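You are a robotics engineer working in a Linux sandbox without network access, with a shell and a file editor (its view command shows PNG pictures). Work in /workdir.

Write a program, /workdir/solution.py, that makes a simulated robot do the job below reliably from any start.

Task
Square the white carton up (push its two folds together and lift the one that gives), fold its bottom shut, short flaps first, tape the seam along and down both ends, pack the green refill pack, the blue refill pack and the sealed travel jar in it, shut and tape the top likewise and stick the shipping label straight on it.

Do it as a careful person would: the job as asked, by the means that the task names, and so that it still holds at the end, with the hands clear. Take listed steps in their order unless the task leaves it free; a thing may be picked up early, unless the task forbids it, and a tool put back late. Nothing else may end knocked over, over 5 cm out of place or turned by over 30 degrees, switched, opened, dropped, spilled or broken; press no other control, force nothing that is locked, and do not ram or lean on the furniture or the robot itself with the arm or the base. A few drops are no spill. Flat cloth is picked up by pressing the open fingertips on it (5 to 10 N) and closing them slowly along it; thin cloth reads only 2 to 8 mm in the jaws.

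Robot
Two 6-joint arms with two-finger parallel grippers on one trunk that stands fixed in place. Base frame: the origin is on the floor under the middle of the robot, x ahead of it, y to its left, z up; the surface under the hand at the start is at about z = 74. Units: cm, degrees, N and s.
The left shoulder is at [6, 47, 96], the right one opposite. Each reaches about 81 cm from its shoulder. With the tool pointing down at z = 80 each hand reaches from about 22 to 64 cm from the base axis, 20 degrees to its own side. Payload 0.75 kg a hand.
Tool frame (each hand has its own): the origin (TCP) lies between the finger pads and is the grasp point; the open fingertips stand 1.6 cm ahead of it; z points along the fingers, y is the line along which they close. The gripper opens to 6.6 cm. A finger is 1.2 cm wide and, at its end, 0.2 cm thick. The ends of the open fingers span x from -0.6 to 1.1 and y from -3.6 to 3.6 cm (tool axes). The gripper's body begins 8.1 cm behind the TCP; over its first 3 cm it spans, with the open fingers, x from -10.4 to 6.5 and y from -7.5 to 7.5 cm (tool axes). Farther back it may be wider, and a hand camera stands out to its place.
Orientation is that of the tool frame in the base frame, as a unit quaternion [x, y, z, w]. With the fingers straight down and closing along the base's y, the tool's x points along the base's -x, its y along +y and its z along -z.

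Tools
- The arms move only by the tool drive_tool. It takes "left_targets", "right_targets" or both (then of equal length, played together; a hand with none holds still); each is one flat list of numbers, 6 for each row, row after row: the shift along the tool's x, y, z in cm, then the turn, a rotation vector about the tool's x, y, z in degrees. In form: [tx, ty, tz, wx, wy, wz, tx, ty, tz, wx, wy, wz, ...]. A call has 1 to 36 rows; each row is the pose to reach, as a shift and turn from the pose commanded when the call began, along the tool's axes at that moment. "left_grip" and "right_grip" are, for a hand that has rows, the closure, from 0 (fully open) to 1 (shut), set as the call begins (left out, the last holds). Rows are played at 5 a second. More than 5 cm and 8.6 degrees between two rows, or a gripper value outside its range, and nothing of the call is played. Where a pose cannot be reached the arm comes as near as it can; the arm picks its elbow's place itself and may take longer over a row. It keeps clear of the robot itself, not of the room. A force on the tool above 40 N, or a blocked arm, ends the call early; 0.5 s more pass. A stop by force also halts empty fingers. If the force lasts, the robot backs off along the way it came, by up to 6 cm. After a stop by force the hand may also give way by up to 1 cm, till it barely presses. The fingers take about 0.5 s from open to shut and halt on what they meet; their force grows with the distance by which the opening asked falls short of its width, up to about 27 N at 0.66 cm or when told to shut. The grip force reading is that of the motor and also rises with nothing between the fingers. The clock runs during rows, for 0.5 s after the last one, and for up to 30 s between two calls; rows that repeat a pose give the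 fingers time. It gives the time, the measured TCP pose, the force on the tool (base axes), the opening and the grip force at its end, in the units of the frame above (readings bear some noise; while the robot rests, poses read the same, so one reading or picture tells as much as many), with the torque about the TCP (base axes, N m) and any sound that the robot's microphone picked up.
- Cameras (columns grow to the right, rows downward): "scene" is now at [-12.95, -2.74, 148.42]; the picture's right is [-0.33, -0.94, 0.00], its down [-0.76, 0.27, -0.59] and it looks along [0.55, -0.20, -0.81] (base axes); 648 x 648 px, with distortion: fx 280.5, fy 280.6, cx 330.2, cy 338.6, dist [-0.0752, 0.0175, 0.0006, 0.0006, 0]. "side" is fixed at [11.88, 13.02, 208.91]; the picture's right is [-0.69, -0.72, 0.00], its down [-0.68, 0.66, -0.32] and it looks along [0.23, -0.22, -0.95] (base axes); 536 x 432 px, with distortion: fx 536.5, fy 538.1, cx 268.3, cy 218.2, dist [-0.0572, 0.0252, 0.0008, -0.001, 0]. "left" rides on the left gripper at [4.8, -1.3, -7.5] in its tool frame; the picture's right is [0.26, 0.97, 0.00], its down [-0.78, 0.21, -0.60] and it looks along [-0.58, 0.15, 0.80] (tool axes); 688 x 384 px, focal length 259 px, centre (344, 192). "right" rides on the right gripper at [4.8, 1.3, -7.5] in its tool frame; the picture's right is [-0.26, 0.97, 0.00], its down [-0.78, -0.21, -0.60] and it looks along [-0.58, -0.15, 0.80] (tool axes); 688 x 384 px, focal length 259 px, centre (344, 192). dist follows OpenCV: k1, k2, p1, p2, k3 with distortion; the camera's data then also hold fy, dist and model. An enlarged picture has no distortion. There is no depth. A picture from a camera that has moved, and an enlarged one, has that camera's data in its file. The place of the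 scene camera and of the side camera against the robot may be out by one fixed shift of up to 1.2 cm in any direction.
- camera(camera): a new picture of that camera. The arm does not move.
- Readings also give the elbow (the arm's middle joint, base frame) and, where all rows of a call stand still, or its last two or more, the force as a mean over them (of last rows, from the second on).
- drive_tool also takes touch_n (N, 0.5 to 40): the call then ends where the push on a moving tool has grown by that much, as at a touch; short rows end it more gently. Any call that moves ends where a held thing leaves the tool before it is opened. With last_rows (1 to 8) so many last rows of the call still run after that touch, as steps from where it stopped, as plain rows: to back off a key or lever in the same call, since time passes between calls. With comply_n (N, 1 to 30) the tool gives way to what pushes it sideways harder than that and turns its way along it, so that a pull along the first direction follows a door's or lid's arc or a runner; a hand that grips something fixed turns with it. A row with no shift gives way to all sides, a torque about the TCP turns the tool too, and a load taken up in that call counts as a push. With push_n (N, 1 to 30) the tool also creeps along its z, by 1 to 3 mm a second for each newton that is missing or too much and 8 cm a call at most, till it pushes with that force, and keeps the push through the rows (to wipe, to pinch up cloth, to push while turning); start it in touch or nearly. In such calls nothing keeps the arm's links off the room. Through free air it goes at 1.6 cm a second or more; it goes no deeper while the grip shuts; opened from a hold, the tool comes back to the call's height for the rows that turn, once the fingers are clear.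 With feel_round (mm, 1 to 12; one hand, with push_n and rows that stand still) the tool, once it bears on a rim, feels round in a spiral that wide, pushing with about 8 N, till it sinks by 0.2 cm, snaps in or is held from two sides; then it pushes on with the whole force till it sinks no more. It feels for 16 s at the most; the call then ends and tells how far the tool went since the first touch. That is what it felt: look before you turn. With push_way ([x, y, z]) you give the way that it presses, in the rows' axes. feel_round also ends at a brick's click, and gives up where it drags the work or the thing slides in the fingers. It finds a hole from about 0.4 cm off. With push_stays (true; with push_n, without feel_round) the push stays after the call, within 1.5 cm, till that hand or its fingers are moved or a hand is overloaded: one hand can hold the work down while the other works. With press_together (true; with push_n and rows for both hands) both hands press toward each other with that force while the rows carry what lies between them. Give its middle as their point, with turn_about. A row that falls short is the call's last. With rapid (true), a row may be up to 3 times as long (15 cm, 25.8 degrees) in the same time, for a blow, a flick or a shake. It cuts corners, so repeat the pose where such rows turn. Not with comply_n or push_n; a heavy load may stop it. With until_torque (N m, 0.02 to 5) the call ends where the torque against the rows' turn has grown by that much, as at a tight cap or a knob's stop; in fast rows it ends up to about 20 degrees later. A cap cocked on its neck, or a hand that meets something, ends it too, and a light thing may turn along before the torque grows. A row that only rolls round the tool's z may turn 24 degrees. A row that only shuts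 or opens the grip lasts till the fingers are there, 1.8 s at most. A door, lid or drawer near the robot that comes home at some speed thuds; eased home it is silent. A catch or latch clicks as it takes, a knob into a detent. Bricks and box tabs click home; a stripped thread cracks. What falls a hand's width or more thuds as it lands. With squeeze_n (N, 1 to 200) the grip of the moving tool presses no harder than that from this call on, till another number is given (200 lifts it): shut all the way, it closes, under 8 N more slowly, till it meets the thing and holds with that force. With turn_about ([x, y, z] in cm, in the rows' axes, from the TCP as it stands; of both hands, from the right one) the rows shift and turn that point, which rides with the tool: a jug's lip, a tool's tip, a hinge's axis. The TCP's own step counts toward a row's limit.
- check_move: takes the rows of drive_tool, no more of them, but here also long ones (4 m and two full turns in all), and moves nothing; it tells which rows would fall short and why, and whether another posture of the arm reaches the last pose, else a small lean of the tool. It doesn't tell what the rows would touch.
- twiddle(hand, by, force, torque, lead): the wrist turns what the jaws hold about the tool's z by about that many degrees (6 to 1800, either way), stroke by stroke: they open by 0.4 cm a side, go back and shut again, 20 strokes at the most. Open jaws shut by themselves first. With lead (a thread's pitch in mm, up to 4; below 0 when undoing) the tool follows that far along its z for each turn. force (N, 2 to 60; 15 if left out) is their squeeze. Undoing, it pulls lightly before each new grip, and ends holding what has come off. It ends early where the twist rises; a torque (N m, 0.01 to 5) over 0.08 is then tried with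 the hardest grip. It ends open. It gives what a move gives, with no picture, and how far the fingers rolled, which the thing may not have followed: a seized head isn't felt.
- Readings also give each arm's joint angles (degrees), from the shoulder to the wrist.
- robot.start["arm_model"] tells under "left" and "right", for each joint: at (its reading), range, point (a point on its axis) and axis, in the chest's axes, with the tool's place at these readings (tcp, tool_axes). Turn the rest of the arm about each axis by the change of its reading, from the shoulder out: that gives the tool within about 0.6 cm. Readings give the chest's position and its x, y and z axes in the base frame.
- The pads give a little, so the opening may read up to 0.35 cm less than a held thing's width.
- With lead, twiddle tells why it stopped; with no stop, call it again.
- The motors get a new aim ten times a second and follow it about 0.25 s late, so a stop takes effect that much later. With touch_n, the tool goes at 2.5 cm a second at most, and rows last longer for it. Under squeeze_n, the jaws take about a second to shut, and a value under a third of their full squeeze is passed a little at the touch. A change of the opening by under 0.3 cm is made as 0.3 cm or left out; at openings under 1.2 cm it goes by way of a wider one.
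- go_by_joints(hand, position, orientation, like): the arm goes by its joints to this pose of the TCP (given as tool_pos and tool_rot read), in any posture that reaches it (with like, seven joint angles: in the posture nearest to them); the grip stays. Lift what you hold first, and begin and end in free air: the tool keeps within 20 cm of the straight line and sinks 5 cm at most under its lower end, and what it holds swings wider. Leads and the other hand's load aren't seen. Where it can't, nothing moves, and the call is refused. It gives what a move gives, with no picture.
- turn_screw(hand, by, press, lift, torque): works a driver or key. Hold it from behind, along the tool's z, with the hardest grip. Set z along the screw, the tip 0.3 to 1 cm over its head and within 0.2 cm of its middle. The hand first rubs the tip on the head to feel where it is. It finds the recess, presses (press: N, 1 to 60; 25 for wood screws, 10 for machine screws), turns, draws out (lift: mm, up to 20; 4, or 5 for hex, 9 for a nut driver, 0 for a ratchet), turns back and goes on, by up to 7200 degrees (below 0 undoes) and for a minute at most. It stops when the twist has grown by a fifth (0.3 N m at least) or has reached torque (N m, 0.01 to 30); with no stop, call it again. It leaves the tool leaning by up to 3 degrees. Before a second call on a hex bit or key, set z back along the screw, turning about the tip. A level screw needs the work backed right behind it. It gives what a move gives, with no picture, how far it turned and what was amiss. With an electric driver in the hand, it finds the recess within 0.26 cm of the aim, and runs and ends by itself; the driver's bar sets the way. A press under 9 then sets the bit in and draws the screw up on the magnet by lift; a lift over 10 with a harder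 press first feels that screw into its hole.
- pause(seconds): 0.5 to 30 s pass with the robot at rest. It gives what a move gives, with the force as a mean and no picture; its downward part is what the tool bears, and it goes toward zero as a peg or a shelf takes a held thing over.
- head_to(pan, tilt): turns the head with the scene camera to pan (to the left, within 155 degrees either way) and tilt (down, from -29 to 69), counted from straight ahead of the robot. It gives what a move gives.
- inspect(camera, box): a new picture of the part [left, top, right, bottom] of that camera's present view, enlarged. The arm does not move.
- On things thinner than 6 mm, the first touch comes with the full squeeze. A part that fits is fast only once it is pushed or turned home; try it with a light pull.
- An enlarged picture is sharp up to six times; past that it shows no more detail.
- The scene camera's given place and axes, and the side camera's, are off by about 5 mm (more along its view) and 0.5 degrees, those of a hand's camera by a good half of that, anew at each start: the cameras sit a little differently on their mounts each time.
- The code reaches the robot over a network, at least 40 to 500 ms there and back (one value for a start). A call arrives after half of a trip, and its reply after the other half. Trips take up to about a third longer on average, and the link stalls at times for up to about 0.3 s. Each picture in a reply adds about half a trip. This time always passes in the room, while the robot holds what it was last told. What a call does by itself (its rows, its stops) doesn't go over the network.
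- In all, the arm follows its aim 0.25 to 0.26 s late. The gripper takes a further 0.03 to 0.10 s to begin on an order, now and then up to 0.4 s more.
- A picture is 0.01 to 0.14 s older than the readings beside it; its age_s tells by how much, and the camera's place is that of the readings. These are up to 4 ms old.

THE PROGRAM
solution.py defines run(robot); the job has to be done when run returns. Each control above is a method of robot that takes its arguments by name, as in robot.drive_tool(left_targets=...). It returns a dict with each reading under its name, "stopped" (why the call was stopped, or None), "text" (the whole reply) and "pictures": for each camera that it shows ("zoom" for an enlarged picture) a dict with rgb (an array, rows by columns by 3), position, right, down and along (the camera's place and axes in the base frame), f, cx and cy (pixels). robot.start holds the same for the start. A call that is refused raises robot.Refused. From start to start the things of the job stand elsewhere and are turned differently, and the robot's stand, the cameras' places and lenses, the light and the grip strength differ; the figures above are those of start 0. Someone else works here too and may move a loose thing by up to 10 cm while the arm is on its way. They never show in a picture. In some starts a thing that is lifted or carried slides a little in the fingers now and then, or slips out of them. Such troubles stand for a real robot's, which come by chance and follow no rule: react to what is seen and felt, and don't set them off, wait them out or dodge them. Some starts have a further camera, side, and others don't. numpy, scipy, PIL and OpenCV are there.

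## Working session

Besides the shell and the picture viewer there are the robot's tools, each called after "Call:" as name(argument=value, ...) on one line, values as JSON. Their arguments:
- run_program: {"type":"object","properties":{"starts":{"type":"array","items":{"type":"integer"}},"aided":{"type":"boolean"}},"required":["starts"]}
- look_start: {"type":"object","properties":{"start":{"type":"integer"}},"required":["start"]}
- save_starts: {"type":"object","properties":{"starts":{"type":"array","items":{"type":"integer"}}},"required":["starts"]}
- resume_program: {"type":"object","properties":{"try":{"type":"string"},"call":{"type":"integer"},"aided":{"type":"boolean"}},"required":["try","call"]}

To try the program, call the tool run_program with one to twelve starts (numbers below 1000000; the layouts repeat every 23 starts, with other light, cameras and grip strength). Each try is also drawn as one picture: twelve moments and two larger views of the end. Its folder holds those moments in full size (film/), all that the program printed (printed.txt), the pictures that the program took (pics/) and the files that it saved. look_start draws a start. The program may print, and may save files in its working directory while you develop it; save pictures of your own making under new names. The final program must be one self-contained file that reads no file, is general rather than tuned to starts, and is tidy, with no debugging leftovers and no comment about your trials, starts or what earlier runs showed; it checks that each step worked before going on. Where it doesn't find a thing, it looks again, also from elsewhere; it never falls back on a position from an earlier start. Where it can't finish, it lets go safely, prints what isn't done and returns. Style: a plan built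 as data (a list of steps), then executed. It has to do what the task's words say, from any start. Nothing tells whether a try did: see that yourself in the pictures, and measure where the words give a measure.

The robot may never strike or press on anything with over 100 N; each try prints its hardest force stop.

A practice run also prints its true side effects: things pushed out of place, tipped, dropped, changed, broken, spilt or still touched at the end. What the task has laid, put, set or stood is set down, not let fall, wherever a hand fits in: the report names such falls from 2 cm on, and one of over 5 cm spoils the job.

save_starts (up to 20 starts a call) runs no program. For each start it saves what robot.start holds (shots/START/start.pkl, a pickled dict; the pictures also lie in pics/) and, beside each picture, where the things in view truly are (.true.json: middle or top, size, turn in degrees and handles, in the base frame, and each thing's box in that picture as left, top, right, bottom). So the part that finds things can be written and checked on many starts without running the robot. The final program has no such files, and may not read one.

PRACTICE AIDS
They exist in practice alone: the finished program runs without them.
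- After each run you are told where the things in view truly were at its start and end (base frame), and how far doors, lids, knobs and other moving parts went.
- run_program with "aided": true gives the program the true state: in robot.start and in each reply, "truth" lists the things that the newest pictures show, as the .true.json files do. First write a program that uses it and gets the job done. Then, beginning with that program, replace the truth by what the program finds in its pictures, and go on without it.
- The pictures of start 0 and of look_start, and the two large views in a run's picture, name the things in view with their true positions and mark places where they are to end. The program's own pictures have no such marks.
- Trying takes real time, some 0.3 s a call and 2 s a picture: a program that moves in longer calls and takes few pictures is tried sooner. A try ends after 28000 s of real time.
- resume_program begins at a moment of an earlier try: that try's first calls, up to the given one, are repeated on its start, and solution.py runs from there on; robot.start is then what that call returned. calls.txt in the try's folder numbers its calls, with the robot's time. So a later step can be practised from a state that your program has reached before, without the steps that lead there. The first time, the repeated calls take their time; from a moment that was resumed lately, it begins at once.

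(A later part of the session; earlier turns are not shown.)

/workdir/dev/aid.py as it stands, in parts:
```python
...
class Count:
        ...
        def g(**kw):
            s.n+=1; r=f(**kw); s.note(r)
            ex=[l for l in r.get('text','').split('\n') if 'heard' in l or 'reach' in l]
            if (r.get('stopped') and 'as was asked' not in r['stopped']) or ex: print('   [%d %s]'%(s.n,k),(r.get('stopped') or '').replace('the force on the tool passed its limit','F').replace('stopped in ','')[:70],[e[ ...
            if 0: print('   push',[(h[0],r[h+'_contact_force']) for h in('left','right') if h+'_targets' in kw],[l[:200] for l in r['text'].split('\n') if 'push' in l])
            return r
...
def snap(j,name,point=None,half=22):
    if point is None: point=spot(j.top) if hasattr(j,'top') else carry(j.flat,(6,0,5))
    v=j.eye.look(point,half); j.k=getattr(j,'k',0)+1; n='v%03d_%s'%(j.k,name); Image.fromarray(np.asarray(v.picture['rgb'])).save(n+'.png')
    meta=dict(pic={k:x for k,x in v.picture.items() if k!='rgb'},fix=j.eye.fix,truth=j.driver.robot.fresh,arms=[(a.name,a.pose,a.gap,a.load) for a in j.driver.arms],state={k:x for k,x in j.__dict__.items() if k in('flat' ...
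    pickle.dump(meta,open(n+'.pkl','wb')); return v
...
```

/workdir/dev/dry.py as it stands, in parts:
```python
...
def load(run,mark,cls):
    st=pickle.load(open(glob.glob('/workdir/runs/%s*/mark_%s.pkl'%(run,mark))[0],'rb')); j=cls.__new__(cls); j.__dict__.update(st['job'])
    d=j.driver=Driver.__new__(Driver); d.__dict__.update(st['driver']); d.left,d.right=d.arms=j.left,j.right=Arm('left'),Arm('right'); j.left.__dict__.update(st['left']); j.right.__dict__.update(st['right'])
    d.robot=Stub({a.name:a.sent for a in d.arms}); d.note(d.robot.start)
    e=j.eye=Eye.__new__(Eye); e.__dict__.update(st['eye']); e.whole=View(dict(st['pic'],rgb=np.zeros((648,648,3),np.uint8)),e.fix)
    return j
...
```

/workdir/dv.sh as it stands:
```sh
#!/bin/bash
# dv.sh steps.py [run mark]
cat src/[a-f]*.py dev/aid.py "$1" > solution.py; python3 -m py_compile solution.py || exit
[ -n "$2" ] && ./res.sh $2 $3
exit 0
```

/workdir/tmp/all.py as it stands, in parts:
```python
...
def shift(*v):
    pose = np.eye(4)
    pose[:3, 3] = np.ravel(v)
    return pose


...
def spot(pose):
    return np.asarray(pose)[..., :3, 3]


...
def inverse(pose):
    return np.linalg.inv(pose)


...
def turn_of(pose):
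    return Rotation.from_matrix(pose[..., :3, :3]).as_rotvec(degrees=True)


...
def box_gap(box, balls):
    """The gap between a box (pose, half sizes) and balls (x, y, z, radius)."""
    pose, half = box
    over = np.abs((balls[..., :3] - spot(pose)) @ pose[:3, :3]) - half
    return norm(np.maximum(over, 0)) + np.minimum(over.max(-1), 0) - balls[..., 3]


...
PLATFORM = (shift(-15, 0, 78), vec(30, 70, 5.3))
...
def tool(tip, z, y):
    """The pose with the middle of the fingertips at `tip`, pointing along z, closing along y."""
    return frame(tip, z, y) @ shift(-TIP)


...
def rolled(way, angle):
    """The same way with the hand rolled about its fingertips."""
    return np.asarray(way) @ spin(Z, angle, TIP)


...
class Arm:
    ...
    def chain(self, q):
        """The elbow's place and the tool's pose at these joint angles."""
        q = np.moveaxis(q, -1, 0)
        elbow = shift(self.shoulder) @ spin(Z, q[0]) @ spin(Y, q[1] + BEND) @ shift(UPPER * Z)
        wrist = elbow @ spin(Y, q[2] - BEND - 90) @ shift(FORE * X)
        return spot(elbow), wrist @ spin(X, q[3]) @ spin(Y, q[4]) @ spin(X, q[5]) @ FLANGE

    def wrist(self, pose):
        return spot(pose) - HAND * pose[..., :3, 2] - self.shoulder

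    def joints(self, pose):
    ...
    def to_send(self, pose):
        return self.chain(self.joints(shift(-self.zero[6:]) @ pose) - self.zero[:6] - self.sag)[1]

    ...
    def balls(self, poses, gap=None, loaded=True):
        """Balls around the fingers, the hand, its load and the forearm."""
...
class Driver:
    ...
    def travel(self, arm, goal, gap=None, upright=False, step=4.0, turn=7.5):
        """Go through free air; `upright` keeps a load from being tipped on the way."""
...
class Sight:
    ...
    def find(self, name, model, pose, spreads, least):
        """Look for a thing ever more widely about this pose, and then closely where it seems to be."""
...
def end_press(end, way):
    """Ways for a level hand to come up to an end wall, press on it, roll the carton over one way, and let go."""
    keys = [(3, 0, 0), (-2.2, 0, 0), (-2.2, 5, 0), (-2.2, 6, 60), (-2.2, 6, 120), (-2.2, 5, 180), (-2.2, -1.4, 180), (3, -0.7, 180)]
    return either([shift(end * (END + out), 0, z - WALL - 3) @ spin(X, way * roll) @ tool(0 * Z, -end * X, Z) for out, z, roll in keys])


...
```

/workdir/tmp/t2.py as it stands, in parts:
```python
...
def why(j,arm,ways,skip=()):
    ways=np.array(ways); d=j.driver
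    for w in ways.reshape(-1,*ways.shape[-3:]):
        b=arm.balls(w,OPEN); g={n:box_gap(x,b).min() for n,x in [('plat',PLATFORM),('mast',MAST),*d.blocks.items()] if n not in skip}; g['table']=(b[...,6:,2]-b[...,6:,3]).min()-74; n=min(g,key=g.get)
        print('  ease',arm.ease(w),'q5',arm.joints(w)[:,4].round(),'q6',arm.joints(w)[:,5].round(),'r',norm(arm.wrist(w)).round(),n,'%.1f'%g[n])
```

```bash
cd /workdir; cat > dev/s1.py <<'EOF'
STEPS=[('survey',),('clear_goods',),('drag_flat',),('square_up',),('stand_up',),('fold_short_flaps',),('fold_long_flaps',),('take_gun',),('reach_wall',),('tape_left_wall',),('tape_top',),('tape_right_wall',),('put_gun_back',),('turn_over',),('show',)]
LOUD=('turn_over',)
def show(j):
    snap(j,'box')
EOF
./dv.sh dev/s1.py 115 9; cat res.sh; cat dev/dry.py; cat dry.sh; cat tmp/t2.py; cat src/c_eye.py
```

```text
115_start12 call 247
#!/bin/bash
# res.sh run mark [offset]: embed a saved state
python3 - "$1" "$2" "${3:-0}" <<'P'
import sys,base64,pickle,glob
f=glob.glob('/workdir/runs/%s*/mark_%s.pkl'%(sys.argv[1],sys.argv[2]))[0]; d=pickle.load(open(f,'rb')); d['n']+=int(sys.argv[3])
open('/workdir/solution.py','a').write('\nRESUME=%r\n'%base64.b64encode(pickle.dumps(d)).decode()); print(f.split('/')[-2],'call',d['n'])
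P
import glob,pickle,sys,time,traceback
src=''.join(open(f).read() for f in sorted(glob.glob('/workdir/src/[a-f]*.py'))); exec(compile(src,'/workdir/tmp/all.py','exec')); open('/workdir/tmp/all.py','w').write(src)
exec(open('/workdir/dev/draw.py').read())
np.set_printoptions(precision=1,suppress=True,linewidth=170)
def P(T): return '(%.1f %.1f %.1f y%.0f)'%(*spot(T),heading(T))
class Stub:
    def __init__(s,poses):
        s.p=dict(poses); s.w={'left':6.6,'right':6.6}; s.t=0; s.hold={'left':0,'right':0}; s.start=s.reply(); s.n=0
    def reply(s):
        r=dict(stopped=None,text='',time=s.t)
        for h,p in s.p.items():
            r[h+'_tool_pos']=spot(p); r[h+'_tool_rot']=Rotation.from_matrix(p[:3,:3]).as_quat(); r[h+'_width']=s.w[h]; r[h+'_contact_force']=[0,0,0]; r[h+'_joint angles']=[0]*7
        return r
    def drive_tool(s,**k):
        s.n+=1
        for h in s.p:
            if h+'_targets' in k:
                rows=np.reshape(k[h+'_targets'],(-1,6)); T=[np.eye(4)]+[screw(r[:3],r[3:]) for r in rows]
                assert len(rows)<=36
                assert max(strides(a,b,5,8.6) for a,b in zip(T,T[1:]))<=1,'row too long'
                s.p[h]=s.p[h]@T[-1]; n=len(rows)
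            if h+'_grip' in k: s.w[h]=max(6.6*(1-k[h+'_grip']),s.hold[h])
        s.t+=n*.2+.7; return s.reply()
    def go_by_joints(s,**k): return s.reply()
    def pause(s,**k): return s.reply()
def load(run,mark,cls):
    st=pickle.load(open(glob.glob('/workdir/runs/%s*/mark_%s.pkl'%(run,mark))[0],'rb')); j=cls.__new__(cls); j.__dict__.update(st['job'])
    d=j.driver=Driver.__new__(Driver); d.__dict__.update(st['driver']); d.left,d.right=d.arms=j.left,j.right=Arm('left'),Arm('right'); j.left.__dict__.update(st['left']); j.right.__dict__.update(st['right'])
    d.robot=Stub({a.name:a.sent for a in d.arms}); d.note(d.robot.start)
    e=j.eye=Eye.__new__(Eye); e.__dict__.update(st['eye']); e.whole=View(dict(st['pic'],rgb=np.zeros((648,648,3),np.uint8)),e.fix)
    return j
class Dry(Job):
    def see_item(j,*a): return False
    def see_item_from(j,*a): return True
    def see_gun(j,*a): return False
    def see_gun_from(j,*a): return True
    def shot(j,*a): pass
    def say(j,*a): pass
    def see_held_gun(j,*a): pass
    def grip_gun(j):
        j.driver.robot.hold['right']=2.2; Job.grip_gun(j)
    def see_lying(j,spread=None,give=0):
        j.set_lying(j.flat,j.shear); return False
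    def see_standing(j,*a,**k): j.set_standing(j.top); return False
    def take(j,arm,name,grasp):
        j.driver.robot.hold[arm.name]=2*GOODS[name][1]-.15
        try: return Job.take(j,arm,name,grasp)
        finally: j.driver.robot.hold[arm.name]=0
    def stand_up(j):
        j.driver.robot.hold['right']=.3; Job.stand_up(j); j.driver.robot.hold['right']=0
sys.path.insert(0,'/workdir/dev'); import lay
def fresh(s,cls):
    T=lay.truth(s); st=pickle.load(open('/workdir/shots/%d/start.pkl'%s,'rb')); j=cls.__new__(cls)
    d=j.driver=Driver(Stub({'left':frame((22,52,108),-Z,Y),'right':frame((22,-70,108),-Z,Y)})); j.left,j.right=d.arms; j.goods={}; j.shear=2
    for a in d.arms: a.adrift=False
    e=j.eye=Eye.__new__(Eye); e.fix=np.zeros(6); e.whole=View(st['pictures']['scene'],e.fix); e.look=lambda *a:e.whole; Sight.see_table(j)
    for n,t in zip(('green pack','blue pack'),[t for n,t in T.items() if n.startswith('refill')]): j.set_item(n,level(*t['centre'],t['yaw']))
    j.set_item('jar',level(*T['sealed travel jar']['centre'],0)); t=T['shipping label']; j.set_label(level(*t['centre'],wrap(t['yaw']+90,180)))
    if 'white carton' not in T: t=T['white carton back wall'] if 'white carton back wall' in T else None; y=T['white carton inside']['yaw']; T['white carton']=dict(centre=vec(*T['white carton inside']['top'])+5.5*vec(cos(y+90),sin(y+90),0),yaw=y)
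    t=T['white carton']; j.set_lying(level(*t['centre'][:2],74,t['yaw']),2)
    if 'blue tape gun' in T: t=T['blue tape gun']; j.gun=level(*t['handles'][0][:2],74+GUN_HEIGHT,t['yaw'])@shift(23.15,-3.8,0)
    else: j.gun=level(64,-64,76.9,0)
    d.blocks['gun']=(j.gun@shift(-14,5,0),vec(15.5,6.7,GUN_HEIGHT))
    far=carry(j.flat,[(-END,14,0),(26,14,0)]); d.blocks['leaflet']=(shift(max(min(far[:,0].max()+1,62),j.edge+38)+15,far[:,1].mean(),87),vec(15,26,14))
    return j
def dryrun(starts,steps,cls=Dry):
    for s in starts:
        j=fresh(s,cls); out='%2d e%.0f'%(s,j.edge); t0=time.time()
        for name,*a in steps:
            j.margin=None
            try: getattr(j,name)(*a)
            except Trouble as e: out+=' !!%s: %s'%(name,e); break
            if j.margin is not None: out+=' %s %s m%.1f'%(name[:5],P(j.top if hasattr(j,'top') else j.flat).replace(' 74.0','').replace(' 93.7','').replace(' 86.3',''),j.margin)
        print(out,'t%.0f cpu%.0f'%(j.driver.robot.t,time.time()-t0),flush=True)
#!/bin/bash
export OMP_NUM_THREADS=1 OPENBLAS_NUM_THREADS=1; python3 ${1:-tmp/t.py} 0 > tmp/o0 2>&1 & python3 ${1:-tmp/t.py} 1 > tmp/o1 2>&1; wait
if grep -q Traceback tmp/o0 tmp/o1; then grep -A30 Traceback tmp/o0 tmp/o1 -h | grep -v '\^\^' | tail -12 | cut -c1-200; fi; cat tmp/o0 tmp/o1 | grep '^ \?[0-9]' | sort -n | cut -c1-${2:-200}
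exec(open('/workdir/dev/dry.py').read())
def why(j,arm,ways,skip=()):
    ways=np.array(ways); d=j.driver
    for w in ways.reshape(-1,*ways.shape[-3:]):
        b=arm.balls(w,OPEN); g={n:box_gap(x,b).min() for n,x in [('plat',PLATFORM),('mast',MAST),*d.blocks.items()] if n not in skip}; g['table']=(b[...,6:,2]-b[...,6:,3]).min()-74; n=min(g,key=g.get)
        print('  ease',arm.ease(w),'q5',arm.joints(w)[:,4].round(),'q6',arm.joints(w)[:,5].round(),'r',norm(arm.wrist(w)).round(),n,'%.1f'%g[n])
# ---------------------------------------------------------------- the scene camera

FINGER_END = np.array([*product((-0.17, 0.85), (0, 0.15), [1.6]), *product((-1.25, 1.4), (0.28, 1.5), [-1.4])])


class View:
    """One enlarged picture, with the camera's place corrected by `fix`."""

    def __init__(self, picture, fix):
        self.picture = picture
        self.rgb = np.asarray(picture['rgb'], np.float32)
        self.grey = self.rgb.mean(2)
        self.focal = vec(picture['f'], picture.get('fy', picture['f']))
        self.centre = vec(picture['cx'], picture['cy'])
        self.mend(fix)

    def mend(self, fix):
        given = np.column_stack([self.picture[axis] for axis in ('right', 'down', 'along')])
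        self.axes = screw(0 * Z, fix[3:])[:3, :3] @ given
        self.eye = self.picture['position'] + fix[:3]

    def pixel(self, points):
        local = (np.asarray(points) - self.eye) @ self.axes
        return local[..., :2] / local[..., 2:] * self.focal + self.centre

    def scale(self, point):
        """Pixels to the cm at this point."""
        return self.focal[0] / ((point - self.eye) @ self.axes[:, 2])

    def ground(self, pixels, z):
        """Where these pixels lie on the level plane at height z."""
        flat = (np.asarray(pixels) - self.centre) / self.focal
        rays = np.concatenate([flat, np.ones_like(flat[..., :1])], -1) @ self.axes.T
        return self.eye + rays * (z - self.eye[2]) / rays[..., 2:]

    def at(self, pixels, image=None):
        """The picture's values at these pixels; NaN outside it."""
        image = self.rgb if image is None else image
        flat = np.asarray(pixels, np.float32).reshape(-1, 2)
        grid = np.resize(flat, (len(flat) // 512 + 1, 512, 2))
        values = cv2.remap(image, grid, None, cv2.INTER_LINEAR, borderValue=(np.nan,) * 4)
        return values.reshape(-1, *image.shape[2:])[:len(flat)].reshape(np.shape(pixels)[:-1] + image.shape[2:])

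    def hidden(self, points, balls):
        """Whether balls stand between the camera and each point."""
        rays, middles = np.asarray(points) - self.eye, balls[:, :3] - self.eye
        along = unit(rays) @ middles.T
        aside = (middles ** 2).sum(1) - along ** 2
        return ((aside < balls[:, 3] ** 2) & (along < norm(rays)[..., None] + balls[:, 3])).any(-1)


class Eye:
    def __init__(self, robot):
        self.robot = robot
        self.fix = np.zeros(6)
        robot.head_to(pan=-10, tilt=50)
        self.whole = View(robot.camera(camera='scene')['pictures']['scene'], self.fix)

    def look(self, point, half):
        """An enlarged picture that spans `half` to each side of the point."""
        size = vec(*self.whole.grey.shape[::-1])
        radius = np.clip(half * self.whole.scale(point), size.min() / 12, size.min() / 2)
        middle = np.clip(self.whole.pixel(point), radius, size - radius)
        box = [int(v) for v in (*(middle - radius), *(middle + radius))]
        return View(self.robot.inspect(camera='scene', box=box)['pictures']['zoom'], self.fix)

    def look_from(self, arm):
        """A picture from the camera on this hand."""
        picture = self.robot.camera(camera=arm.name)['pictures'][arm.name]
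        error = arm.pose @ inverse(arm.read)
        return View(picture, np.r_[carry(error, picture['position']) - picture['position'], turn_of(error)])

    def mend(self, fix):
        self.fix = fix
        self.whole.mend(fix)


def finger_end(pose, gap, side):
    return carry(pose, (FINGER_END + gap / 2 * Y) * vec(1, side, 1))


def find_finger(view, end, radius):
    """The pixel of a fingertip, by the dark wedge of the finger's end; None where it isn't clear."""
    wedge = view.pixel(end)
    tip, root, scale = wedge[:4].mean(0), wedge[4:].mean(0), view.scale(end[0])
    half = int(3.6 * scale)
    inside = np.zeros((2 * half + 1,) * 2, np.uint8)
    cv2.fillConvexPoly(inside, cv2.convexHull(np.int32((wedge - tip + half) * 16)), 1, shift=4)
    depth = cv2.distanceTransform(inside, cv2.DIST_L2, 5) - cv2.distanceTransform(1 - inside, cv2.DIST_L2, 5)
    grid = np.dstack(np.meshgrid(*[np.arange(-half, half + 1)] * 2))
    band = (np.abs(depth) < 0.3 * scale) & (grid @ (root - tip) < 0.7 * norm(root - tip) ** 2)
    dark, light = band & (depth > 0), band & (depth < 0)
    kernel = np.float32(light / light.sum() - dark / dark.sum())
    bright = np.percentile(view.grey, 85)
    match = cv2.filter2D(np.clip((view.grey / bright - 0.4) / 0.2, 0, 1), -1, kernel)
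    rows, columns = np.indices(match.shape)
    match[np.hypot(columns - tip[0], rows - tip[1]) > radius * scale] = 0
    top = np.maximum(match - match.max() + 0.03, 0)
    if match.max() < 0.7:
        return None
    return vec((top * columns).sum(), (top * rows).sum()) / top.sum()


class Calibration:
    """Finds the camera's true place and the joints' zero errors from sightings of the fingertips."""

    DOUBT = np.r_[[0.9] * 3, [0.4] * 3, np.tile([0.7, 0.35, 0.35, 2.5, 2, 3.5, 0.25, 0.25, 0.2], 2)]

    def __init__(self, driver, eye):
        self.driver, self.eye = driver, eye
        self.errors = np.zeros(24)
        self.sightings, self.touches = [], []

    @staticmethod
    def zero(errors, arm):
        return errors[6:15] if arm.side > 0 else errors[15:]

    def tips(self, errors, view, arm, reads, gap):
        view.mend(errors[:6])
        ends = [finger_end(np.eye(4), gap, side)[:4].mean(0) for side in (-1, 1)]
        return view.pixel(carry(arm.true(reads, self.zero(errors, arm)), ends))

    def misses(self, errors):
        return np.array([(self.tips(errors, view, arm, read, gap)[k] - pixel) / view.scale(spot(read))
                         for view, arm, read, gap, k, pixel in self.sightings])

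    def solve(self):
        def residuals(errors):
            miss = self.misses(errors).ravel() / 0.07
            heights = [carry(arm.true(read, self.zero(errors, arm)), TIP)[2] - TABLE for arm, read in self.touches]
            return np.r_[miss / (1 + (miss / 2.5) ** 2) ** 0.25, np.array(heights) / 0.08, errors / self.DOUBT]
        self.errors = least_squares(residuals, self.errors, diff_step=1e-4, x_scale=self.DOUBT).x
        self.eye.mend(self.errors[:6])
        for arm in self.driver.arms:
            arm.zero = self.zero(self.errors, arm)

    def poses(self, arm, backdrop, count):
        """Poses that show both fingertips before a light ground and tell the most."""
        rng, poses = np.random.default_rng(1), []
        light = cv2.erode(cv2.medianBlur(backdrop.grey, 5), np.ones((13, 13)))
        for _ in range(1500):
            tip = rng.uniform((22, -15, 86), (52, 35, 106)) if arm.side > 0 else rng.uniform((22, -55, 86), (52, 5, 108))
            pose = shift(tip) @ spin(Z, rng.uniform(-130, 40) * arm.side) @ spin(Y, rng.uniform(100, 200))
            poses.append(pose @ spin(Z, rng.uniform(0, 360)) @ shift(-TIP))
        poses = np.array(poses)
        poses = poses[(arm.ease(poses) > 2) & (self.driver.room(arm, poses, gap=OPEN) > 2.5)]
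        good = []
        for pose, balls in zip(poses, arm.balls(poses, OPEN)):
            tips = carry(pose, [(0, -3.3, 0.8), (0, 3.3, 0.8)])
            sight = np.abs(unit(tips[0] - backdrop.eye) @ pose[:3, :3])
            good.append(sight[2] < 0.65 and sight[1] < 0.75
                        and not backdrop.hidden(tips, balls[6:] + vec(0, 0, 0, 2)).any()
                        and (backdrop.at(backdrop.pixel(tips), light) > 0.55 * np.percentile(light, 85)).all())
        poses = poses[np.array(good)]
        base = self.tips(0 * self.DOUBT, backdrop, arm, poses, OPEN)
        slopes = np.stack([self.tips(0.1 * step, backdrop, arm, poses, OPEN) - base
                           for step in np.diag(self.DOUBT)], -1).reshape(len(poses), 4, -1)
        slopes = slopes / (0.1 * 0.07 * backdrop.scale(spot(poses))[:, None, None])
        known, chosen = np.eye(24), []
        for _ in range(count):
            gains = np.linalg.slogdet(np.eye(4) + slopes @ np.linalg.inv(known) @ slopes.transpose(0, 2, 1))[1]
            gains[chosen] = -1
            chosen.append(gains.argmax())
            known += slopes[chosen[-1]].T @ slopes[chosen[-1]]
        return sorted(poses[chosen], key=lambda pose: arm.joints(pose)[5])

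    def sight(self, arm):
        view = self.eye.look(spot(arm.pose), 13)
        for k, side in enumerate((-1, 1)):
            pixel = find_finger(view, finger_end(arm.pose, arm.gap, side), 2.5)
            if pixel is not None:
                self.sightings.append((view, arm, arm.read, arm.gap, k, pixel))
```

Call:
resume_program(try="runs/115_start12", call=247, aided=true)

```text
start 12: the program ran to its end; ended at 693 s after 90 calls; force stops 0; side effects: none; picture: runs/116_start12/film.png
truly, at the start (base frame, cm): white carton middle [40.0, -12.5, 74.2], turned -90.0 degrees; refill pack middle [26.2, 9.2, 76.0], turned 78.0 degrees; white carton inside top [34.5, -12.5, 81.8], turned -90.0 degrees; refill pack middle [37.0, 10.0, 76.0], turned -93.0 degrees; sealed travel jar middle [27.2, 27.3, 79.1], turned 106.0 degrees; shipping label middle [50.0, 14.0, 81.5], turned -90.0 degrees; white carton left bottom flap middle [30.5, -9.0, 74.8], turned to 0.0 degrees (shut 90.0, open 0.0); white carton left wall middle [40.0, -9.0, 74.8], turned to 2.0 degrees (shut 90.0, open 0.0); white carton front bottom flap middle [30.1, -12.5, 74.2], turned to 0.0 degrees (shut 90.0, open 0.0); white carton left top flap middle [49.5, -9.0, 74.8], turned to 0.0 degrees (shut 90.0, open 0.0); white carton front top flap middle [49.9, -12.5, 74.2], turned to 0.0 degrees (shut 90.0, open 0.0); white carton back bottom flap middle [30.1, -27.5, 75.1], turned to 0.0 degrees (shut 90.0, open 0.0); white carton back wall middle [40.0, -27.5, 75.1], turned to 178.0 degrees (shut 90.0, open 0.0); white carton back top flap middle [49.9, -27.5, 75.1], turned to 0.0 degrees (shut 90.0, open 0.0); label feeder middle [52.6, 14.0, 77.7], turned -90.0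 degrees
truly, at the end (base frame, cm): white carton middle [23.2, -11.8, 87.6], turned -95.0 degrees; refill pack middle [60.8, 37.8, 76.0], turned 0.0 degrees; white carton inside top [30.8, -12.5, 93.1], turned -95.0 degrees; refill pack middle [43.3, 37.7, 76.0], turned -179.0 degrees; sealed travel jar middle [27.2, 27.3, 79.1], turned 106.0 degrees; shipping label middle [50.0, 14.0, 81.5], turned -90.0 degrees; white carton left wall middle [31.8, -1.3, 87.6], turned to 89.8 degrees (shut 90.0, open 0.0); white carton right wall middle [29.9, -23.6, 87.6], turned to 89.8 degrees (shut 90.0, open 0.0); white carton left top flap middle [31.8, -1.4, 78.2], turned to 1.0 degrees (shut 90.0, open 0.0); white carton right top flap middle [29.8, -23.6, 78.2], turned to -0.0 degrees (shut 90.0, open 0.0); white carton left bottom flap middle [31.5, -5.0, 92.2], turned to 107.6 degrees (shut 90.0, open 0.0); white carton right bottom flap middle [30.2, -20.0, 92.2], turned to 107.0 degrees (shut 90.0, open 0.0); white carton back wall middle [38.5, -13.2, 87.6], turned to 90.2 degrees (shut 90.0, open 0.0); white carton front bottom flap middle [27.0, -12.1, 93.6], turned to 91.4 degrees (shut 90.0, open 0.0); white carton back bottom flap middle [34.7, -12.8, 93.6], turned to 91.4 degrees (shut 90.0, open 0.0); white carton front top flap middle [23.3, -11.8, 77.8], turned to 1.8 degrees (shut 90.0, open 0.0)
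truly, parts that move: white carton left bottom flap turns from 90 (shut) to 0 (open) degrees: 0 at the start, 0 to 108.7 on the way, 107.6 at the end; white carton left wall turns from 90 (shut) to 0 (open) degrees: 2 at the start, 2 to 89.8 on the way, 89.8 at the end; white carton front bottom flap turns from 90 (shut) to 0 (open) degrees: 0 at the start, -1.3 to 91.5 on the way, 91.4 at the end; white carton left top flap turns from 90 (shut) to 0 (open) degrees: 0 at the start, 0 to 1.2 on the way, 1 at the end; white carton front top flap turns from 90 (shut) to 0 (open) degrees: 0 at the start, -1.1 to 5 on the way, 1.8 at the end; white carton back bottom flap turns from 90 (shut) to 0 (open) degrees: 0 at the start, -1.3 to 91.5 on the way, 91.4 at the end; white carton back wall turns from 90 (shut) to 0 (open) degrees: 178 at the start, 90.2 to 178 on the way, 90.2 at the end; white carton back top flap turns from 90 (shut) to 0 (open) degrees: 0 at the start, -3.4 to 2.1 on the way, -0.3 at the end
6  -0.2] pitch 23 off 0.9 -0.2 | roller [-8.4  0.9  1.4] lean 21 tilt 1.1 yaw 0.4
   [267 drive_tool]  ['heard: rip']
   [269 drive_tool]  ['heard: rip']
   [270 drive_tool]  ['heard: rip']
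   [271 drive_tool]  ['heard: rip']
   v27 held q 0.87 err [ 0.2 -0.1 -0.2] grip [-23.9   3.7  -0.1] pitch 20 off 6.4 1.2 | roller [-0.3  1.   1.2] lean 35 tilt 3.1 yaw 0.5
   [275 drive_tool]  ['heard: rip']
   [276 drive_tool]  ['heard: rip']
   [277 drive_tool]  ['heard: rip']
   [278 drive_tool]  ['heard: rip']
   [279 drive_tool]  ['heard: rip']
   [280 drive_tool]  ['heard: rip']
10.2 fk [10.2 -0.   1. ] [-23.9   3.7   0. ] pitch 20 off 6.9 1.7 | roller [9.8 0.1 1.2] lean 37 t 1.1 y 3.0 || box [-0.1  0.5  0. ] y0 t0 bbf=91 fbf=91 1.62
#11 tape_top done: call 282 t=584 cpu 2 margin 2.4
   v28 top (30.6 -12.9 93.7 y-95) sh 90 [98. 98. 88. 92.] q 0.48 true (31.1 -12.9 y-96) z 93.6 tilt 0 sh 90 bbf=91 fbf=91 lbf=108 rbf=107
   v29 held q 0.85 err [-0. -0.  0.] grip [-24.1   3.6   0. ] pitch 20 off -2.7 -1.2 | roller [14.3  0.8  0.1] lean 42 tilt 2.1 yaw 2.6
   v30 held q 0.87 err [ 0.3  0.4 -0.6] grip [-24.1   3.6   0.1] pitch 21 off -2.6 -1.2 | roller [13.8 -0.2 -0.9] lean 66 tilt -0.1 yaw 0.6
   [302 drive_tool]  ['heard: rip']
   v31 held q 0.86 err [ 0.4  0.4 -0.5] grip [-24.1   3.4   0. ] pitch 20 off -6.7 -2.5 | roller [13.4  0.5 -2. ] lean 62 tilt 0.9 yaw 1.7
   [309 drive_tool]  ['heard: rip']
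   [310 drive_tool]  ['heard: rip']
   [313 drive_tool]  ['heard: snap']
[-5.5 42. ] fk [13.6 -0.2 -5.6] [-24.    3.4   0. ] pitch 19 off -8.2 -3.0 | roller [13.7 -0.6 -5.5] lean 38 t 0.1 y 0.6 || box [ 0.2  1.1 -0. ] y-1 t0 bbf=91 fbf=91 -1.23
#12 tape_right_wall done: call 320 t=653 cpu 4 margin 2.4
   v32 held q 0.86 err [-0.1  0.  -0.2] grip [-24.    3.5   0. ] pitch 19 off -6.8 -3.0 | roller [19.7  0.2 -0.4] lean 35 tilt 0.1 yaw 0.9
#13 put_gun_back done: call 331 t=676 cpu 2 margin 2.4
   v33 top (30.6 -12.6 93.7 y-95) sh 90 [98. 98. 88. 92.] q 0.49 
     [335] l tip [-14.3  -0.2  -9. ] err [-0.1 -0.2  0. ] F [-3.  -3.8  5.8] w 4.0 
   [336 drive_tool]  ["right hand out of reach, approached as far as the arm can: row 30 (row 30: the arm would meet the robot's body"]
     [336] r tip [14.8  0.2 -8.3] err [-0.  0.  0.] F [ 3.  -2.1  8.6] w 4.0 STOP
TROUBLE turn_over the right arm was stopped on its way
   at l tip [31.6  1.6 84.6] err [-0.1  0.1 -0. ] F [-3.   3.7  3.5] w 4.01 ease 6.1
   at r tip [ 29.5 -27.4  85.4] err [0. 0. 0.] F [-2.3 -2.8  8.6] w 3.98 ease 7.6
```

View /workdir/runs/116_start12/film.png

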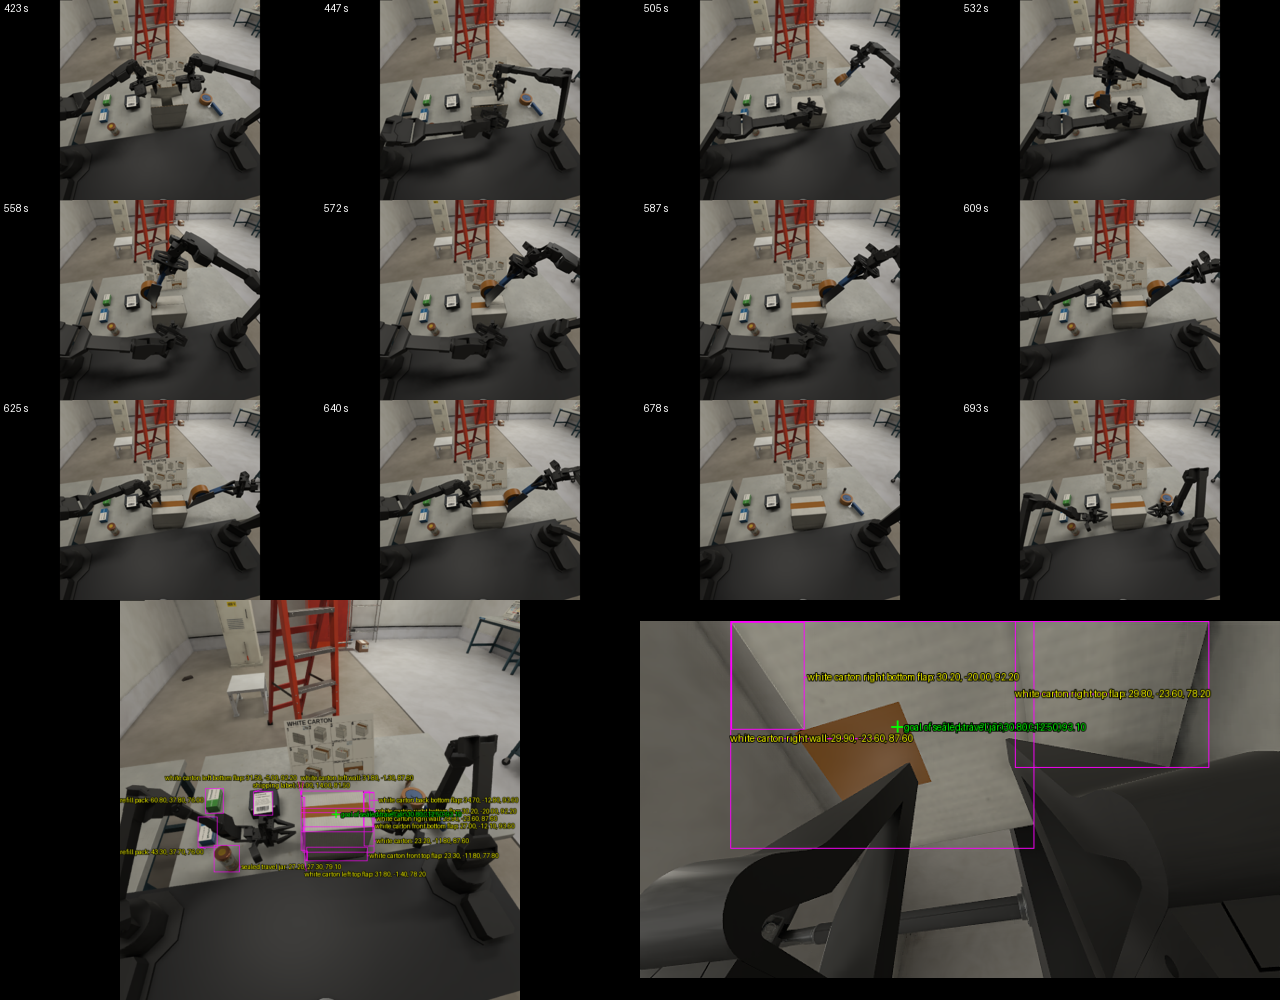

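```bash
cd /workdir; cat > tmp/t3.py <<'EOF'
exec(open('/workdir/tmp/t2.py').read())
j=load('116',13,Dry)
for way in (1,-1):
  for arm in j.driver.arms:
    print(way,arm.name); why(j,arm,j.top@end_press(-arm.side,way),['carton'])
    for w in j.top@end_press(-arm.side,way): print(arm.joints(w)[0].round(), arm.wrist(w[0])+arm.shoulder)
EOF
python3 tmp/t3.py; tail -5 runs/116_start12/calls.txt | cut -c1-300
```

```text
1 left
  ease [6.  5.4 7.5 7.7 7.6 7.3 4.7 5.6] q5 [78. 72. 69. 68. 68. 69. 73. 78.] q6 [-107. -110. -115.  -56.    4.   64.   70.   72.] r [38. 41. 40. 40. 41. 41. 42. 39.] jar 0.2
  ease [ 5.9  5.3  7.3  7.9 -0.3  7.5  4.8  5.7] q5 [77. 72. 69. 68. 68. 69. 73. 78.] q6 [  72.   69.   64.  123. -176. -115. -109. -107.] r [39. 42. 41. 41. 40. 40. 42. 39.] jar 0.1
[ -42.   46.  113. -125.   78. -107.] [33.4 22.7 84.6]
[ -41.   46.  112. -124.   77.   72.] [34.1 22.7 84.6]
1 right
  ease [7.2 7.2 8.1 7.8 4.4 7.7 6.3 6.7] q5 [90. 91. 89. 88. 88. 89. 92. 90.] q6 [ -95.  -93.  -84. -142.  157.   94.   84.   83.] r [25. 25. 23. 23. 23. 23. 25. 24.] gun 0.3
  ease [7.1 7.2 7.7 7.7 7.9 8.1 6.3 6.7] q5 [90. 91. 89. 88. 88. 89. 91. 90.] q6 [ 84.  86.  94.  36. -23. -84. -95. -96.] r [24. 25. 23. 23. 23. 23. 26. 25.] gun 0.2
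[ -4.  41. 143.  91.  90. -95.] [ 27.8 -48.5  84.6]
[ -4.  42. 145.  91.  90.  84.] [ 27.1 -48.5  84.6]
-1 left
  ease [ 6.   5.4  7.5 -0.3  7.9  7.3  4.7  5.6] q5 [78. 72. 69. 68. 68. 69. 73. 78.] q6 [-107. -110. -115. -176.  123.   64.   70.   72.] r [38. 41. 40. 40. 41. 41. 42. 39.] jar 0.2
  ease [5.9 5.3 7.3 7.6 7.7 7.5 4.8 5.7] q5 [77. 72. 69. 68. 68. 69. 73. 78.] q6 [  72.   69.   64.    4.  -56. -115. -109. -107.] r [39. 42. 41. 41. 40. 40. 42. 39.] jar 0.1
[ -42.   46.  113. -125.   78. -107.] [33.4 22.7 84.6]
[ -41.   46.  112. -124.   77.   72.] [34.1 22.7 84.6]
-1 right
  ease [7.2 7.2 8.1 7.9 7.7 7.7 6.3 6.7] q5 [90. 91. 89. 88. 88. 89. 92. 90.] q6 [-95. -93. -84. -23.  36.  94.  84.  83.] r [25. 25. 23. 23. 23. 23. 25. 24.] gun 0.3
  ease [7.1 7.2 7.7 4.4 7.8 8.1 6.3 6.7] q5 [90. 91. 89. 88. 88. 89. 91. 90.] q6 [  84.   86.   94.  157. -142.  -84.  -95.  -96.] r [24. 25. 23. 23. 23. 23. 26. 25.] gun 0.2
[ -4.  41. 143.  91.  90. -95.] [ 27.8 -48.5  84.6]
[ -4.  42. 145.  91.  90.  84.] [ 27.1 -48.5  84.6]
333 678.3 s camera
334 678.8 s camera
335 685.4 s drive_tool
336 692.2 s drive_tool
337 692.5 s inspect
```

```bash
cd /workdir; cat > tmp/t3.py <<'EOF'
exec(open('/workdir/tmp/t2.py').read())
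j=load('116',13,Dry); arm=j.right
for w in j.top@end_press(1,1):
    b=arm.balls(w[0],4); g=box_gap(PLATFORM,b); print(g.min(),b[g.argmin()],arm.chain(arm.joints(w[0]))[0])
import glob
st=pickle.load(open(glob.glob('runs/116*/v*trouble.pkl')[0],'rb'))
p=st['arms'][1][1]; b=arm.balls(p,4); g=box_gap(PLATFORM,b); print(g.min(),b[g.argmin()],arm.joints(p))
EOF
python3 tmp/t3.py; ls runs/116_start12/*.png
```

```text
7.621325389373052 [ 23.8 -35.8  85.9   1.6] [ 30.3 -48.7 114.6]
1.7216496734605946 [ 19.6 -40.2  84.6   3.1] [ 30.3 -48.7 114.5]
2.1501541512940885 [ 19.8 -40.6  85.4   3.1] [ -5.   39.7 144.8  89.9  90.   86. ]
runs/116_start12/film.png
runs/116_start12/v025_held.png
runs/116_start12/v026_held.png
runs/116_start12/v027_held.png
runs/116_start12/v028_top.png
runs/116_start12/v029_held.png
runs/116_start12/v030_held.png
runs/116_start12/v031_held.png
runs/116_start12/v032_held.png
runs/116_start12/v033_top.png
runs/116_start12/v034_trouble.png
```

```bash
cd /workdir; cat > dev/e53.py <<'EOF'
STEPS=[('x',)]*13+[('probe',)]
def probe(j):
    arm=j.right; r=j.driver.robot._r
    for y,z in (-27,85),(-27,88),(-27,91),(-10,85),(-10,88),(-35,85):
        poses=[tool((x,y,z),Y,Z) for x in np.arange(36,20,-0.5)]
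        poses=[p if p[0,0]>0 else rolled(p,180) for p in poses]
        rows=inverse(arm.sent)@arm.to_send(np.array([shift(0,0,20)@poses[0]]+poses))
        rep_=r.check_move(right_targets=np.hstack([spot(rows),turn_of(rows)]).ravel().tolist())
        import re
        t=rep_['text']; m=re.search(r'[Rr]ows? (\d+)',t); k=int(m.group(1))-2 if m else -1
        b=arm.balls(poses[k],4); g=box_gap(PLATFORM,b); print(y,z,'gap %.1f'%g.min(),b[g.argmin()],t[:150].replace('\n',' '))
EOF
./dv.sh dev/e53.py 116 13
```

```text
116_start12 call 331
```

Call:
resume_program(try="runs/116_start12", call=331, aided=true)

```text
start 12: the program ran to its end; ended at 678 s after 6 calls; force stops 0; side effects: none; picture: runs/117_start12/film.png
truly, at the start (base frame, cm): white carton middle [40.0, -12.5, 74.2], turned -90.0 degrees; refill pack middle [26.2, 9.2, 76.0], turned 78.0 degrees; white carton inside top [34.5, -12.5, 81.8], turned -90.0 degrees; refill pack middle [37.0, 10.0, 76.0], turned -93.0 degrees; sealed travel jar middle [27.2, 27.3, 79.1], turned 106.0 degrees; shipping label middle [50.0, 14.0, 81.5], turned -90.0 degrees; white carton left bottom flap middle [30.5, -9.0, 74.8], turned to 0.0 degrees (shut 90.0, open 0.0); white carton left wall middle [40.0, -9.0, 74.8], turned to 2.0 degrees (shut 90.0, open 0.0); white carton front bottom flap middle [30.1, -12.5, 74.2], turned to 0.0 degrees (shut 90.0, open 0.0); white carton left top flap middle [49.5, -9.0, 74.8], turned to 0.0 degrees (shut 90.0, open 0.0); white carton front top flap middle [49.9, -12.5, 74.2], turned to 0.0 degrees (shut 90.0, open 0.0); white carton back bottom flap middle [30.1, -27.5, 75.1], turned to 0.0 degrees (shut 90.0, open 0.0); white carton back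 wall middle [40.0, -27.5, 75.1], turned to 178.0 degrees (shut 90.0, open 0.0); white carton back top flap middle [49.9, -27.5, 75.1], turned to 0.0 degrees (shut 90.0, open 0.0); label feeder middle [52.6, 14.0, 77.7], turned -90.0 degrees
truly, at the end (base frame, cm): white carton middle [23.2, -11.8, 87.6], turned -95.0 degrees; refill pack middle [60.8, 37.8, 76.0], turned 0.0 degrees; white carton inside top [30.8, -12.5, 93.1], turned -95.0 degrees; refill pack middle [43.3, 37.7, 76.0], turned -179.0 degrees; sealed travel jar middle [27.2, 27.3, 79.1], turned 106.0 degrees; shipping label middle [50.0, 14.0, 81.5], turned -90.0 degrees; blue tape gun middle [40.8, -53.1, 76.9], turned 12.0 degrees
truly, parts that move: white carton left bottom flap turns from 90 (shut) to 0 (open) degrees: 0 at the start, 0 to 108.7 on the way, 107.6 at the end; white carton left wall turns from 90 (shut) to 0 (open) degrees: 2 at the start, 2 to 89.8 on the way, 89.8 at the end; white carton front bottom flap turns from 90 (shut) to 0 (open) degrees: 0 at the start, 0 to 91.5 on the way, 91.4 at the end; white carton left top flap turns from 90 (shut) to 0 (open) degrees: 0 at the start, 0 to 0 on the way, 0 at the end; white carton front top flap turns from 90 (shut) to 0 (open) degrees: 0 at the start, -1.1 to 2.4 on the way, 1.8 at the end; white carton back bottom flap turns from 90 (shut) to 0 (open) degrees: 0 at the start, 0 to 91.5 on the way, 91.4 at the end; white carton back wall turns from 90 (shut) to 0 (open) degrees: 178 at the start, 90.2 to 178 on the way, 90.2 at the end; white carton back top flap turns from 90 (shut) to 0 (open) degrees: 0 at the start, 0 to 0 on the way, 0 at the end
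-27 85 gap -1.4 [ 12.  -41.   85.    3.1] right hand would fall short: row 1, 2, 3, 4, 5, 6, 7, 8, 9, 10, 11, 12, 13, 14, 15, 16, 17, 18, 19, 20, 21, 22, 23, 24, 25, 26, 27, 28, 29, 30, 31, 32
-27 88 gap 1.6 [ 12.  -41.   88.    3.1] right hand would fall short: row 1, 2, 3, 4, 5, 6, 7, 8, 9, 10, 11, 12, 13, 14, 15, 16, 17, 18, 19, 20, 21, 22, 23, 24, 25, 26, 27, 28, 29, 30, 31, 32
-27 91 gap 3.0 [ 20.2 -37.5  85.5   2.6] right hand would fall short: row 1, 2, 3, 4, 5, 6, 7, 8, 9, 10, 11, 12, 13, 14, 15, 16, 17, 18, 19, 20, 21, 22, 23, 24, 25, 26, 27, 28, 29, 30, 31, 32
-10 85 gap -1.4 [ 12.  -24.   85.    3.1] right hand would fall short: row 1, 2, 3, 4, 5, 6, 7, 8, 9, 10, 11, 12, 13, 14, 15, 16, 17, 18, 19, 20, 21, 22, 23, 24, 25, 26, 27, 28, 29, 30, 31, 32
-10 88 gap 1.6 [ 12.  -24.   88.    3.1] right hand would fall short: row 1, 2, 3, 4, 5, 6, 7, 8, 9, 10, 11, 12, 13, 14, 15, 16, 17, 18, 19, 20, 21, 22, 23, 24, 25, 26, 27, 28, 29, 30, 31, 32
-35 85 gap -1.4 [ 12.  -49.   85.    3.1] right hand would fall short: row 1, 2, 3, 4, 5, 6, 7, 8, 9, 10, 11, 12, 13, 14, 15, 16, 17, 18, 19, 20, 21, 22, 23, 24, 25, 26, 27, 28, 29, 30, 31, 32
#14 probe done: call 331 t=676 cpu 0 margin 2.4
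```

```bash
cd /workdir; cat > dev/e53.py <<'EOF'
STEPS=[('x',)]*13+[('probe',)]
def probe(j):
    arm=j.right; r=j.driver.robot._r; import re
    p=tool((36,-32,98),Y,Z); roll=0 if p[0,0]>0 else 180
    j.driver.travel(arm,rolled(p,roll),4)
    for y,z in (-27,85),(-27,87),(-27,89),(-10,85),(-10,87),(-35,85):
        poses=[rolled(tool((x,y,z),Y,Z),roll) for x in np.arange(36,20,-0.5)]
        rows=inverse(arm.sent)@arm.to_send(np.array([shift(0,0,10)@poses[0]]+poses))
        rep_=r.check_move(right_targets=np.hstack([spot(rows),turn_of(rows)]).ravel().tolist())
        t=rep_['text']; m=re.search(r'[Rr]ows? (\d+)',t); k=int(m.group(1))-2 if m else -1
        b=arm.balls(poses[k],4); g=box_gap(PLATFORM,b); print(y,z,'gap %.1f'%g.min(),b[g.argmin()],arm.joints(poses[k]).round(),t[:40],t[t.find('('):][:70].replace('\n',' '))
EOF
./dv.sh dev/e53.py 116 13
```

```text
116_start12 call 331
```

Call:
resume_program(try="runs/116_start12", call=331, aided=true)

```text
start 12: the program ran to its end; ended at 685 s after 7 calls; force stops 0; side effects: none; picture: runs/118_start12/film.png
truly, at the start (base frame, cm): white carton middle [40.0, -12.5, 74.2], turned -90.0 degrees; refill pack middle [26.2, 9.2, 76.0], turned 78.0 degrees; white carton inside top [34.5, -12.5, 81.8], turned -90.0 degrees; refill pack middle [37.0, 10.0, 76.0], turned -93.0 degrees; sealed travel jar middle [27.2, 27.3, 79.1], turned 106.0 degrees; shipping label middle [50.0, 14.0, 81.5], turned -90.0 degrees; white carton left bottom flap middle [30.5, -9.0, 74.8], turned to 0.0 degrees (shut 90.0, open 0.0); white carton left wall middle [40.0, -9.0, 74.8], turned to 2.0 degrees (shut 90.0, open 0.0); white carton front bottom flap middle [30.1, -12.5, 74.2], turned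 to 0.0 degrees (shut 90.0, open 0.0); white carton left top flap middle [49.5, -9.0, 74.8], turned to 0.0 degrees (shut 90.0, open 0.0); white carton front top flap middle [49.9, -12.5, 74.2], turned to 0.0 degrees (shut 90.0, open 0.0); white carton back bottom flap middle [30.1, -27.5, 75.1], turned to 0.0 degrees (shut 90.0, open 0.0); white carton back wall middle [40.0, -27.5, 75.1], turned to 178.0 degrees (shut 90.0, open 0.0); white carton back top flap middle [49.9, -27.5, 75.1], turned to 0.0 degrees (shut 90.0, open 0.0); label feeder middle [52.6, 14.0, 77.7], turned -90.0 degrees
truly, at the end (base frame, cm): white carton middle [23.2, -11.8, 87.6], turned -95.0 degrees; refill pack middle [60.8, 37.8, 76.0], turned 0.0 degrees; white carton inside top [30.8, -12.5, 93.1], turned -95.0 degrees; refill pack middle [43.3, 37.7, 76.0], turned -179.0 degrees; sealed travel jar middle [27.2, 27.3, 79.1], turned 106.0 degrees; shipping label middle [50.0, 14.0, 81.5], turned -90.0 degrees; white carton right wall middle [29.9, -23.6, 87.6], turned to 89.8 degrees (shut 90.0, open 0.0); white carton right bottom flap middle [30.2, -20.0, 92.2], turned to 107.0 degrees (shut 90.0, open 0.0); white carton back bottom flap middle [34.7, -12.8, 93.6], turned to 91.4 degrees (shut 90.0, open 0.0); white carton right top flap middle [29.8, -23.6, 78.2], turned to -0.0 degrees (shut 90.0, open 0.0); white carton back wall middle [38.5, -13.2, 87.6], turned to 90.2 degrees (shut 90.0, open 0.0); white carton front bottom flap middle [27.0, -12.1, 93.6], turned to 91.4 degrees (shut 90.0, open 0.0); blue tape gun middle [40.8, -53.1, 76.9], turned 12.0 degrees; white carton left bottom flap middle [31.5, -5.0, 92.2], turned to 107.6 degrees (shut 90.0, open 0.0); white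 carton front top flap middle [23.3, -11.8, 77.8], turned to 1.8 degrees (shut 90.0, open 0.0); white carton left wall middle [31.8, -1.3, 87.6], turned to 89.8 degrees (shut 90.0, open 0.0)
truly, parts that move: white carton left bottom flap turns from 90 (shut) to 0 (open) degrees: 0 at the start, 0 to 107.6 on the way, 107.6 at the end; white carton left wall turns from 90 (shut) to 0 (open) degrees: 2 at the start, 2 to 89.8 on the way, 89.8 at the end; white carton front bottom flap turns from 90 (shut) to 0 (open) degrees: 0 at the start, 0 to 91.4 on the way, 91.4 at the end; white carton left top flap turns from 90 (shut) to 0 (open) degrees: 0 at the start, 0 to 0 on the way, 0 at the end; white carton front top flap turns from 90 (shut) to 0 (open) degrees: 0 at the start, 0 to 1.8 on the way, 1.8 at the end; white carton back bottom flap turns from 90 (shut) to 0 (open) degrees: 0 at the start, 0 to 91.4 on the way, 91.4 at the end; white carton back wall turns from 90 (shut) to 0 (open) degrees: 178 at the start, 90.2 to 178 on the way, 90.2 at the end; white carton back top flap turns from 90 (shut) to 0 (open) degrees: 0 at the start, -0.3 to 0 on the way, -0.3 at the end
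-27 85 gap 1.7 [ 19.5 -41.   85.    3.1] [ -4.  41. 144.  86.  90.  86.] right hand would fall short: row 18, 19, (row 18: the arm would meet the robot's body; short by 0.4 cm and 0.0 
-27 87 gap 1.1 [ 17.  -41.   87.    3.1] [ -5.  36. 150.  85.  90.  84.] right hand would fall short: row 23, 24, (row 23: the arm would meet the robot's body; short by 0.7 cm and 0.0 
-27 89 gap 2.9 [ 17.  -41.   89.    3.1] [ -5.  30. 152.  85.  90.  88.] right hand would fall short: row 23, 24, (row 23: the arm would meet the robot's body; short by 0.4 cm and 0.0 
-10 85 gap 1.2 [ 19.  -24.   85.    3.1] [ 36.  40. 135. 126.  88.  93.] right hand would fall short: row 19, 20, (row 19: the arm would meet the robot's body; short by 0.6 cm and 0.0 
-10 87 gap 0.6 [ 12.  -24.   87.    3.1] [ 47.  35. 147. 137.  92.  88.] every row is in reach h
-35 85 gap 1.7 [ 19.5 -49.   85.    3.1] [-24.  40. 140.  66.  90.  89.] right hand would fall short: row 18, 19, (row 18: the arm would meet the robot's body; short by 0.6 cm and 0.0 
#14 probe done: call 332 t=683 cpu 0 margin 2.4
```

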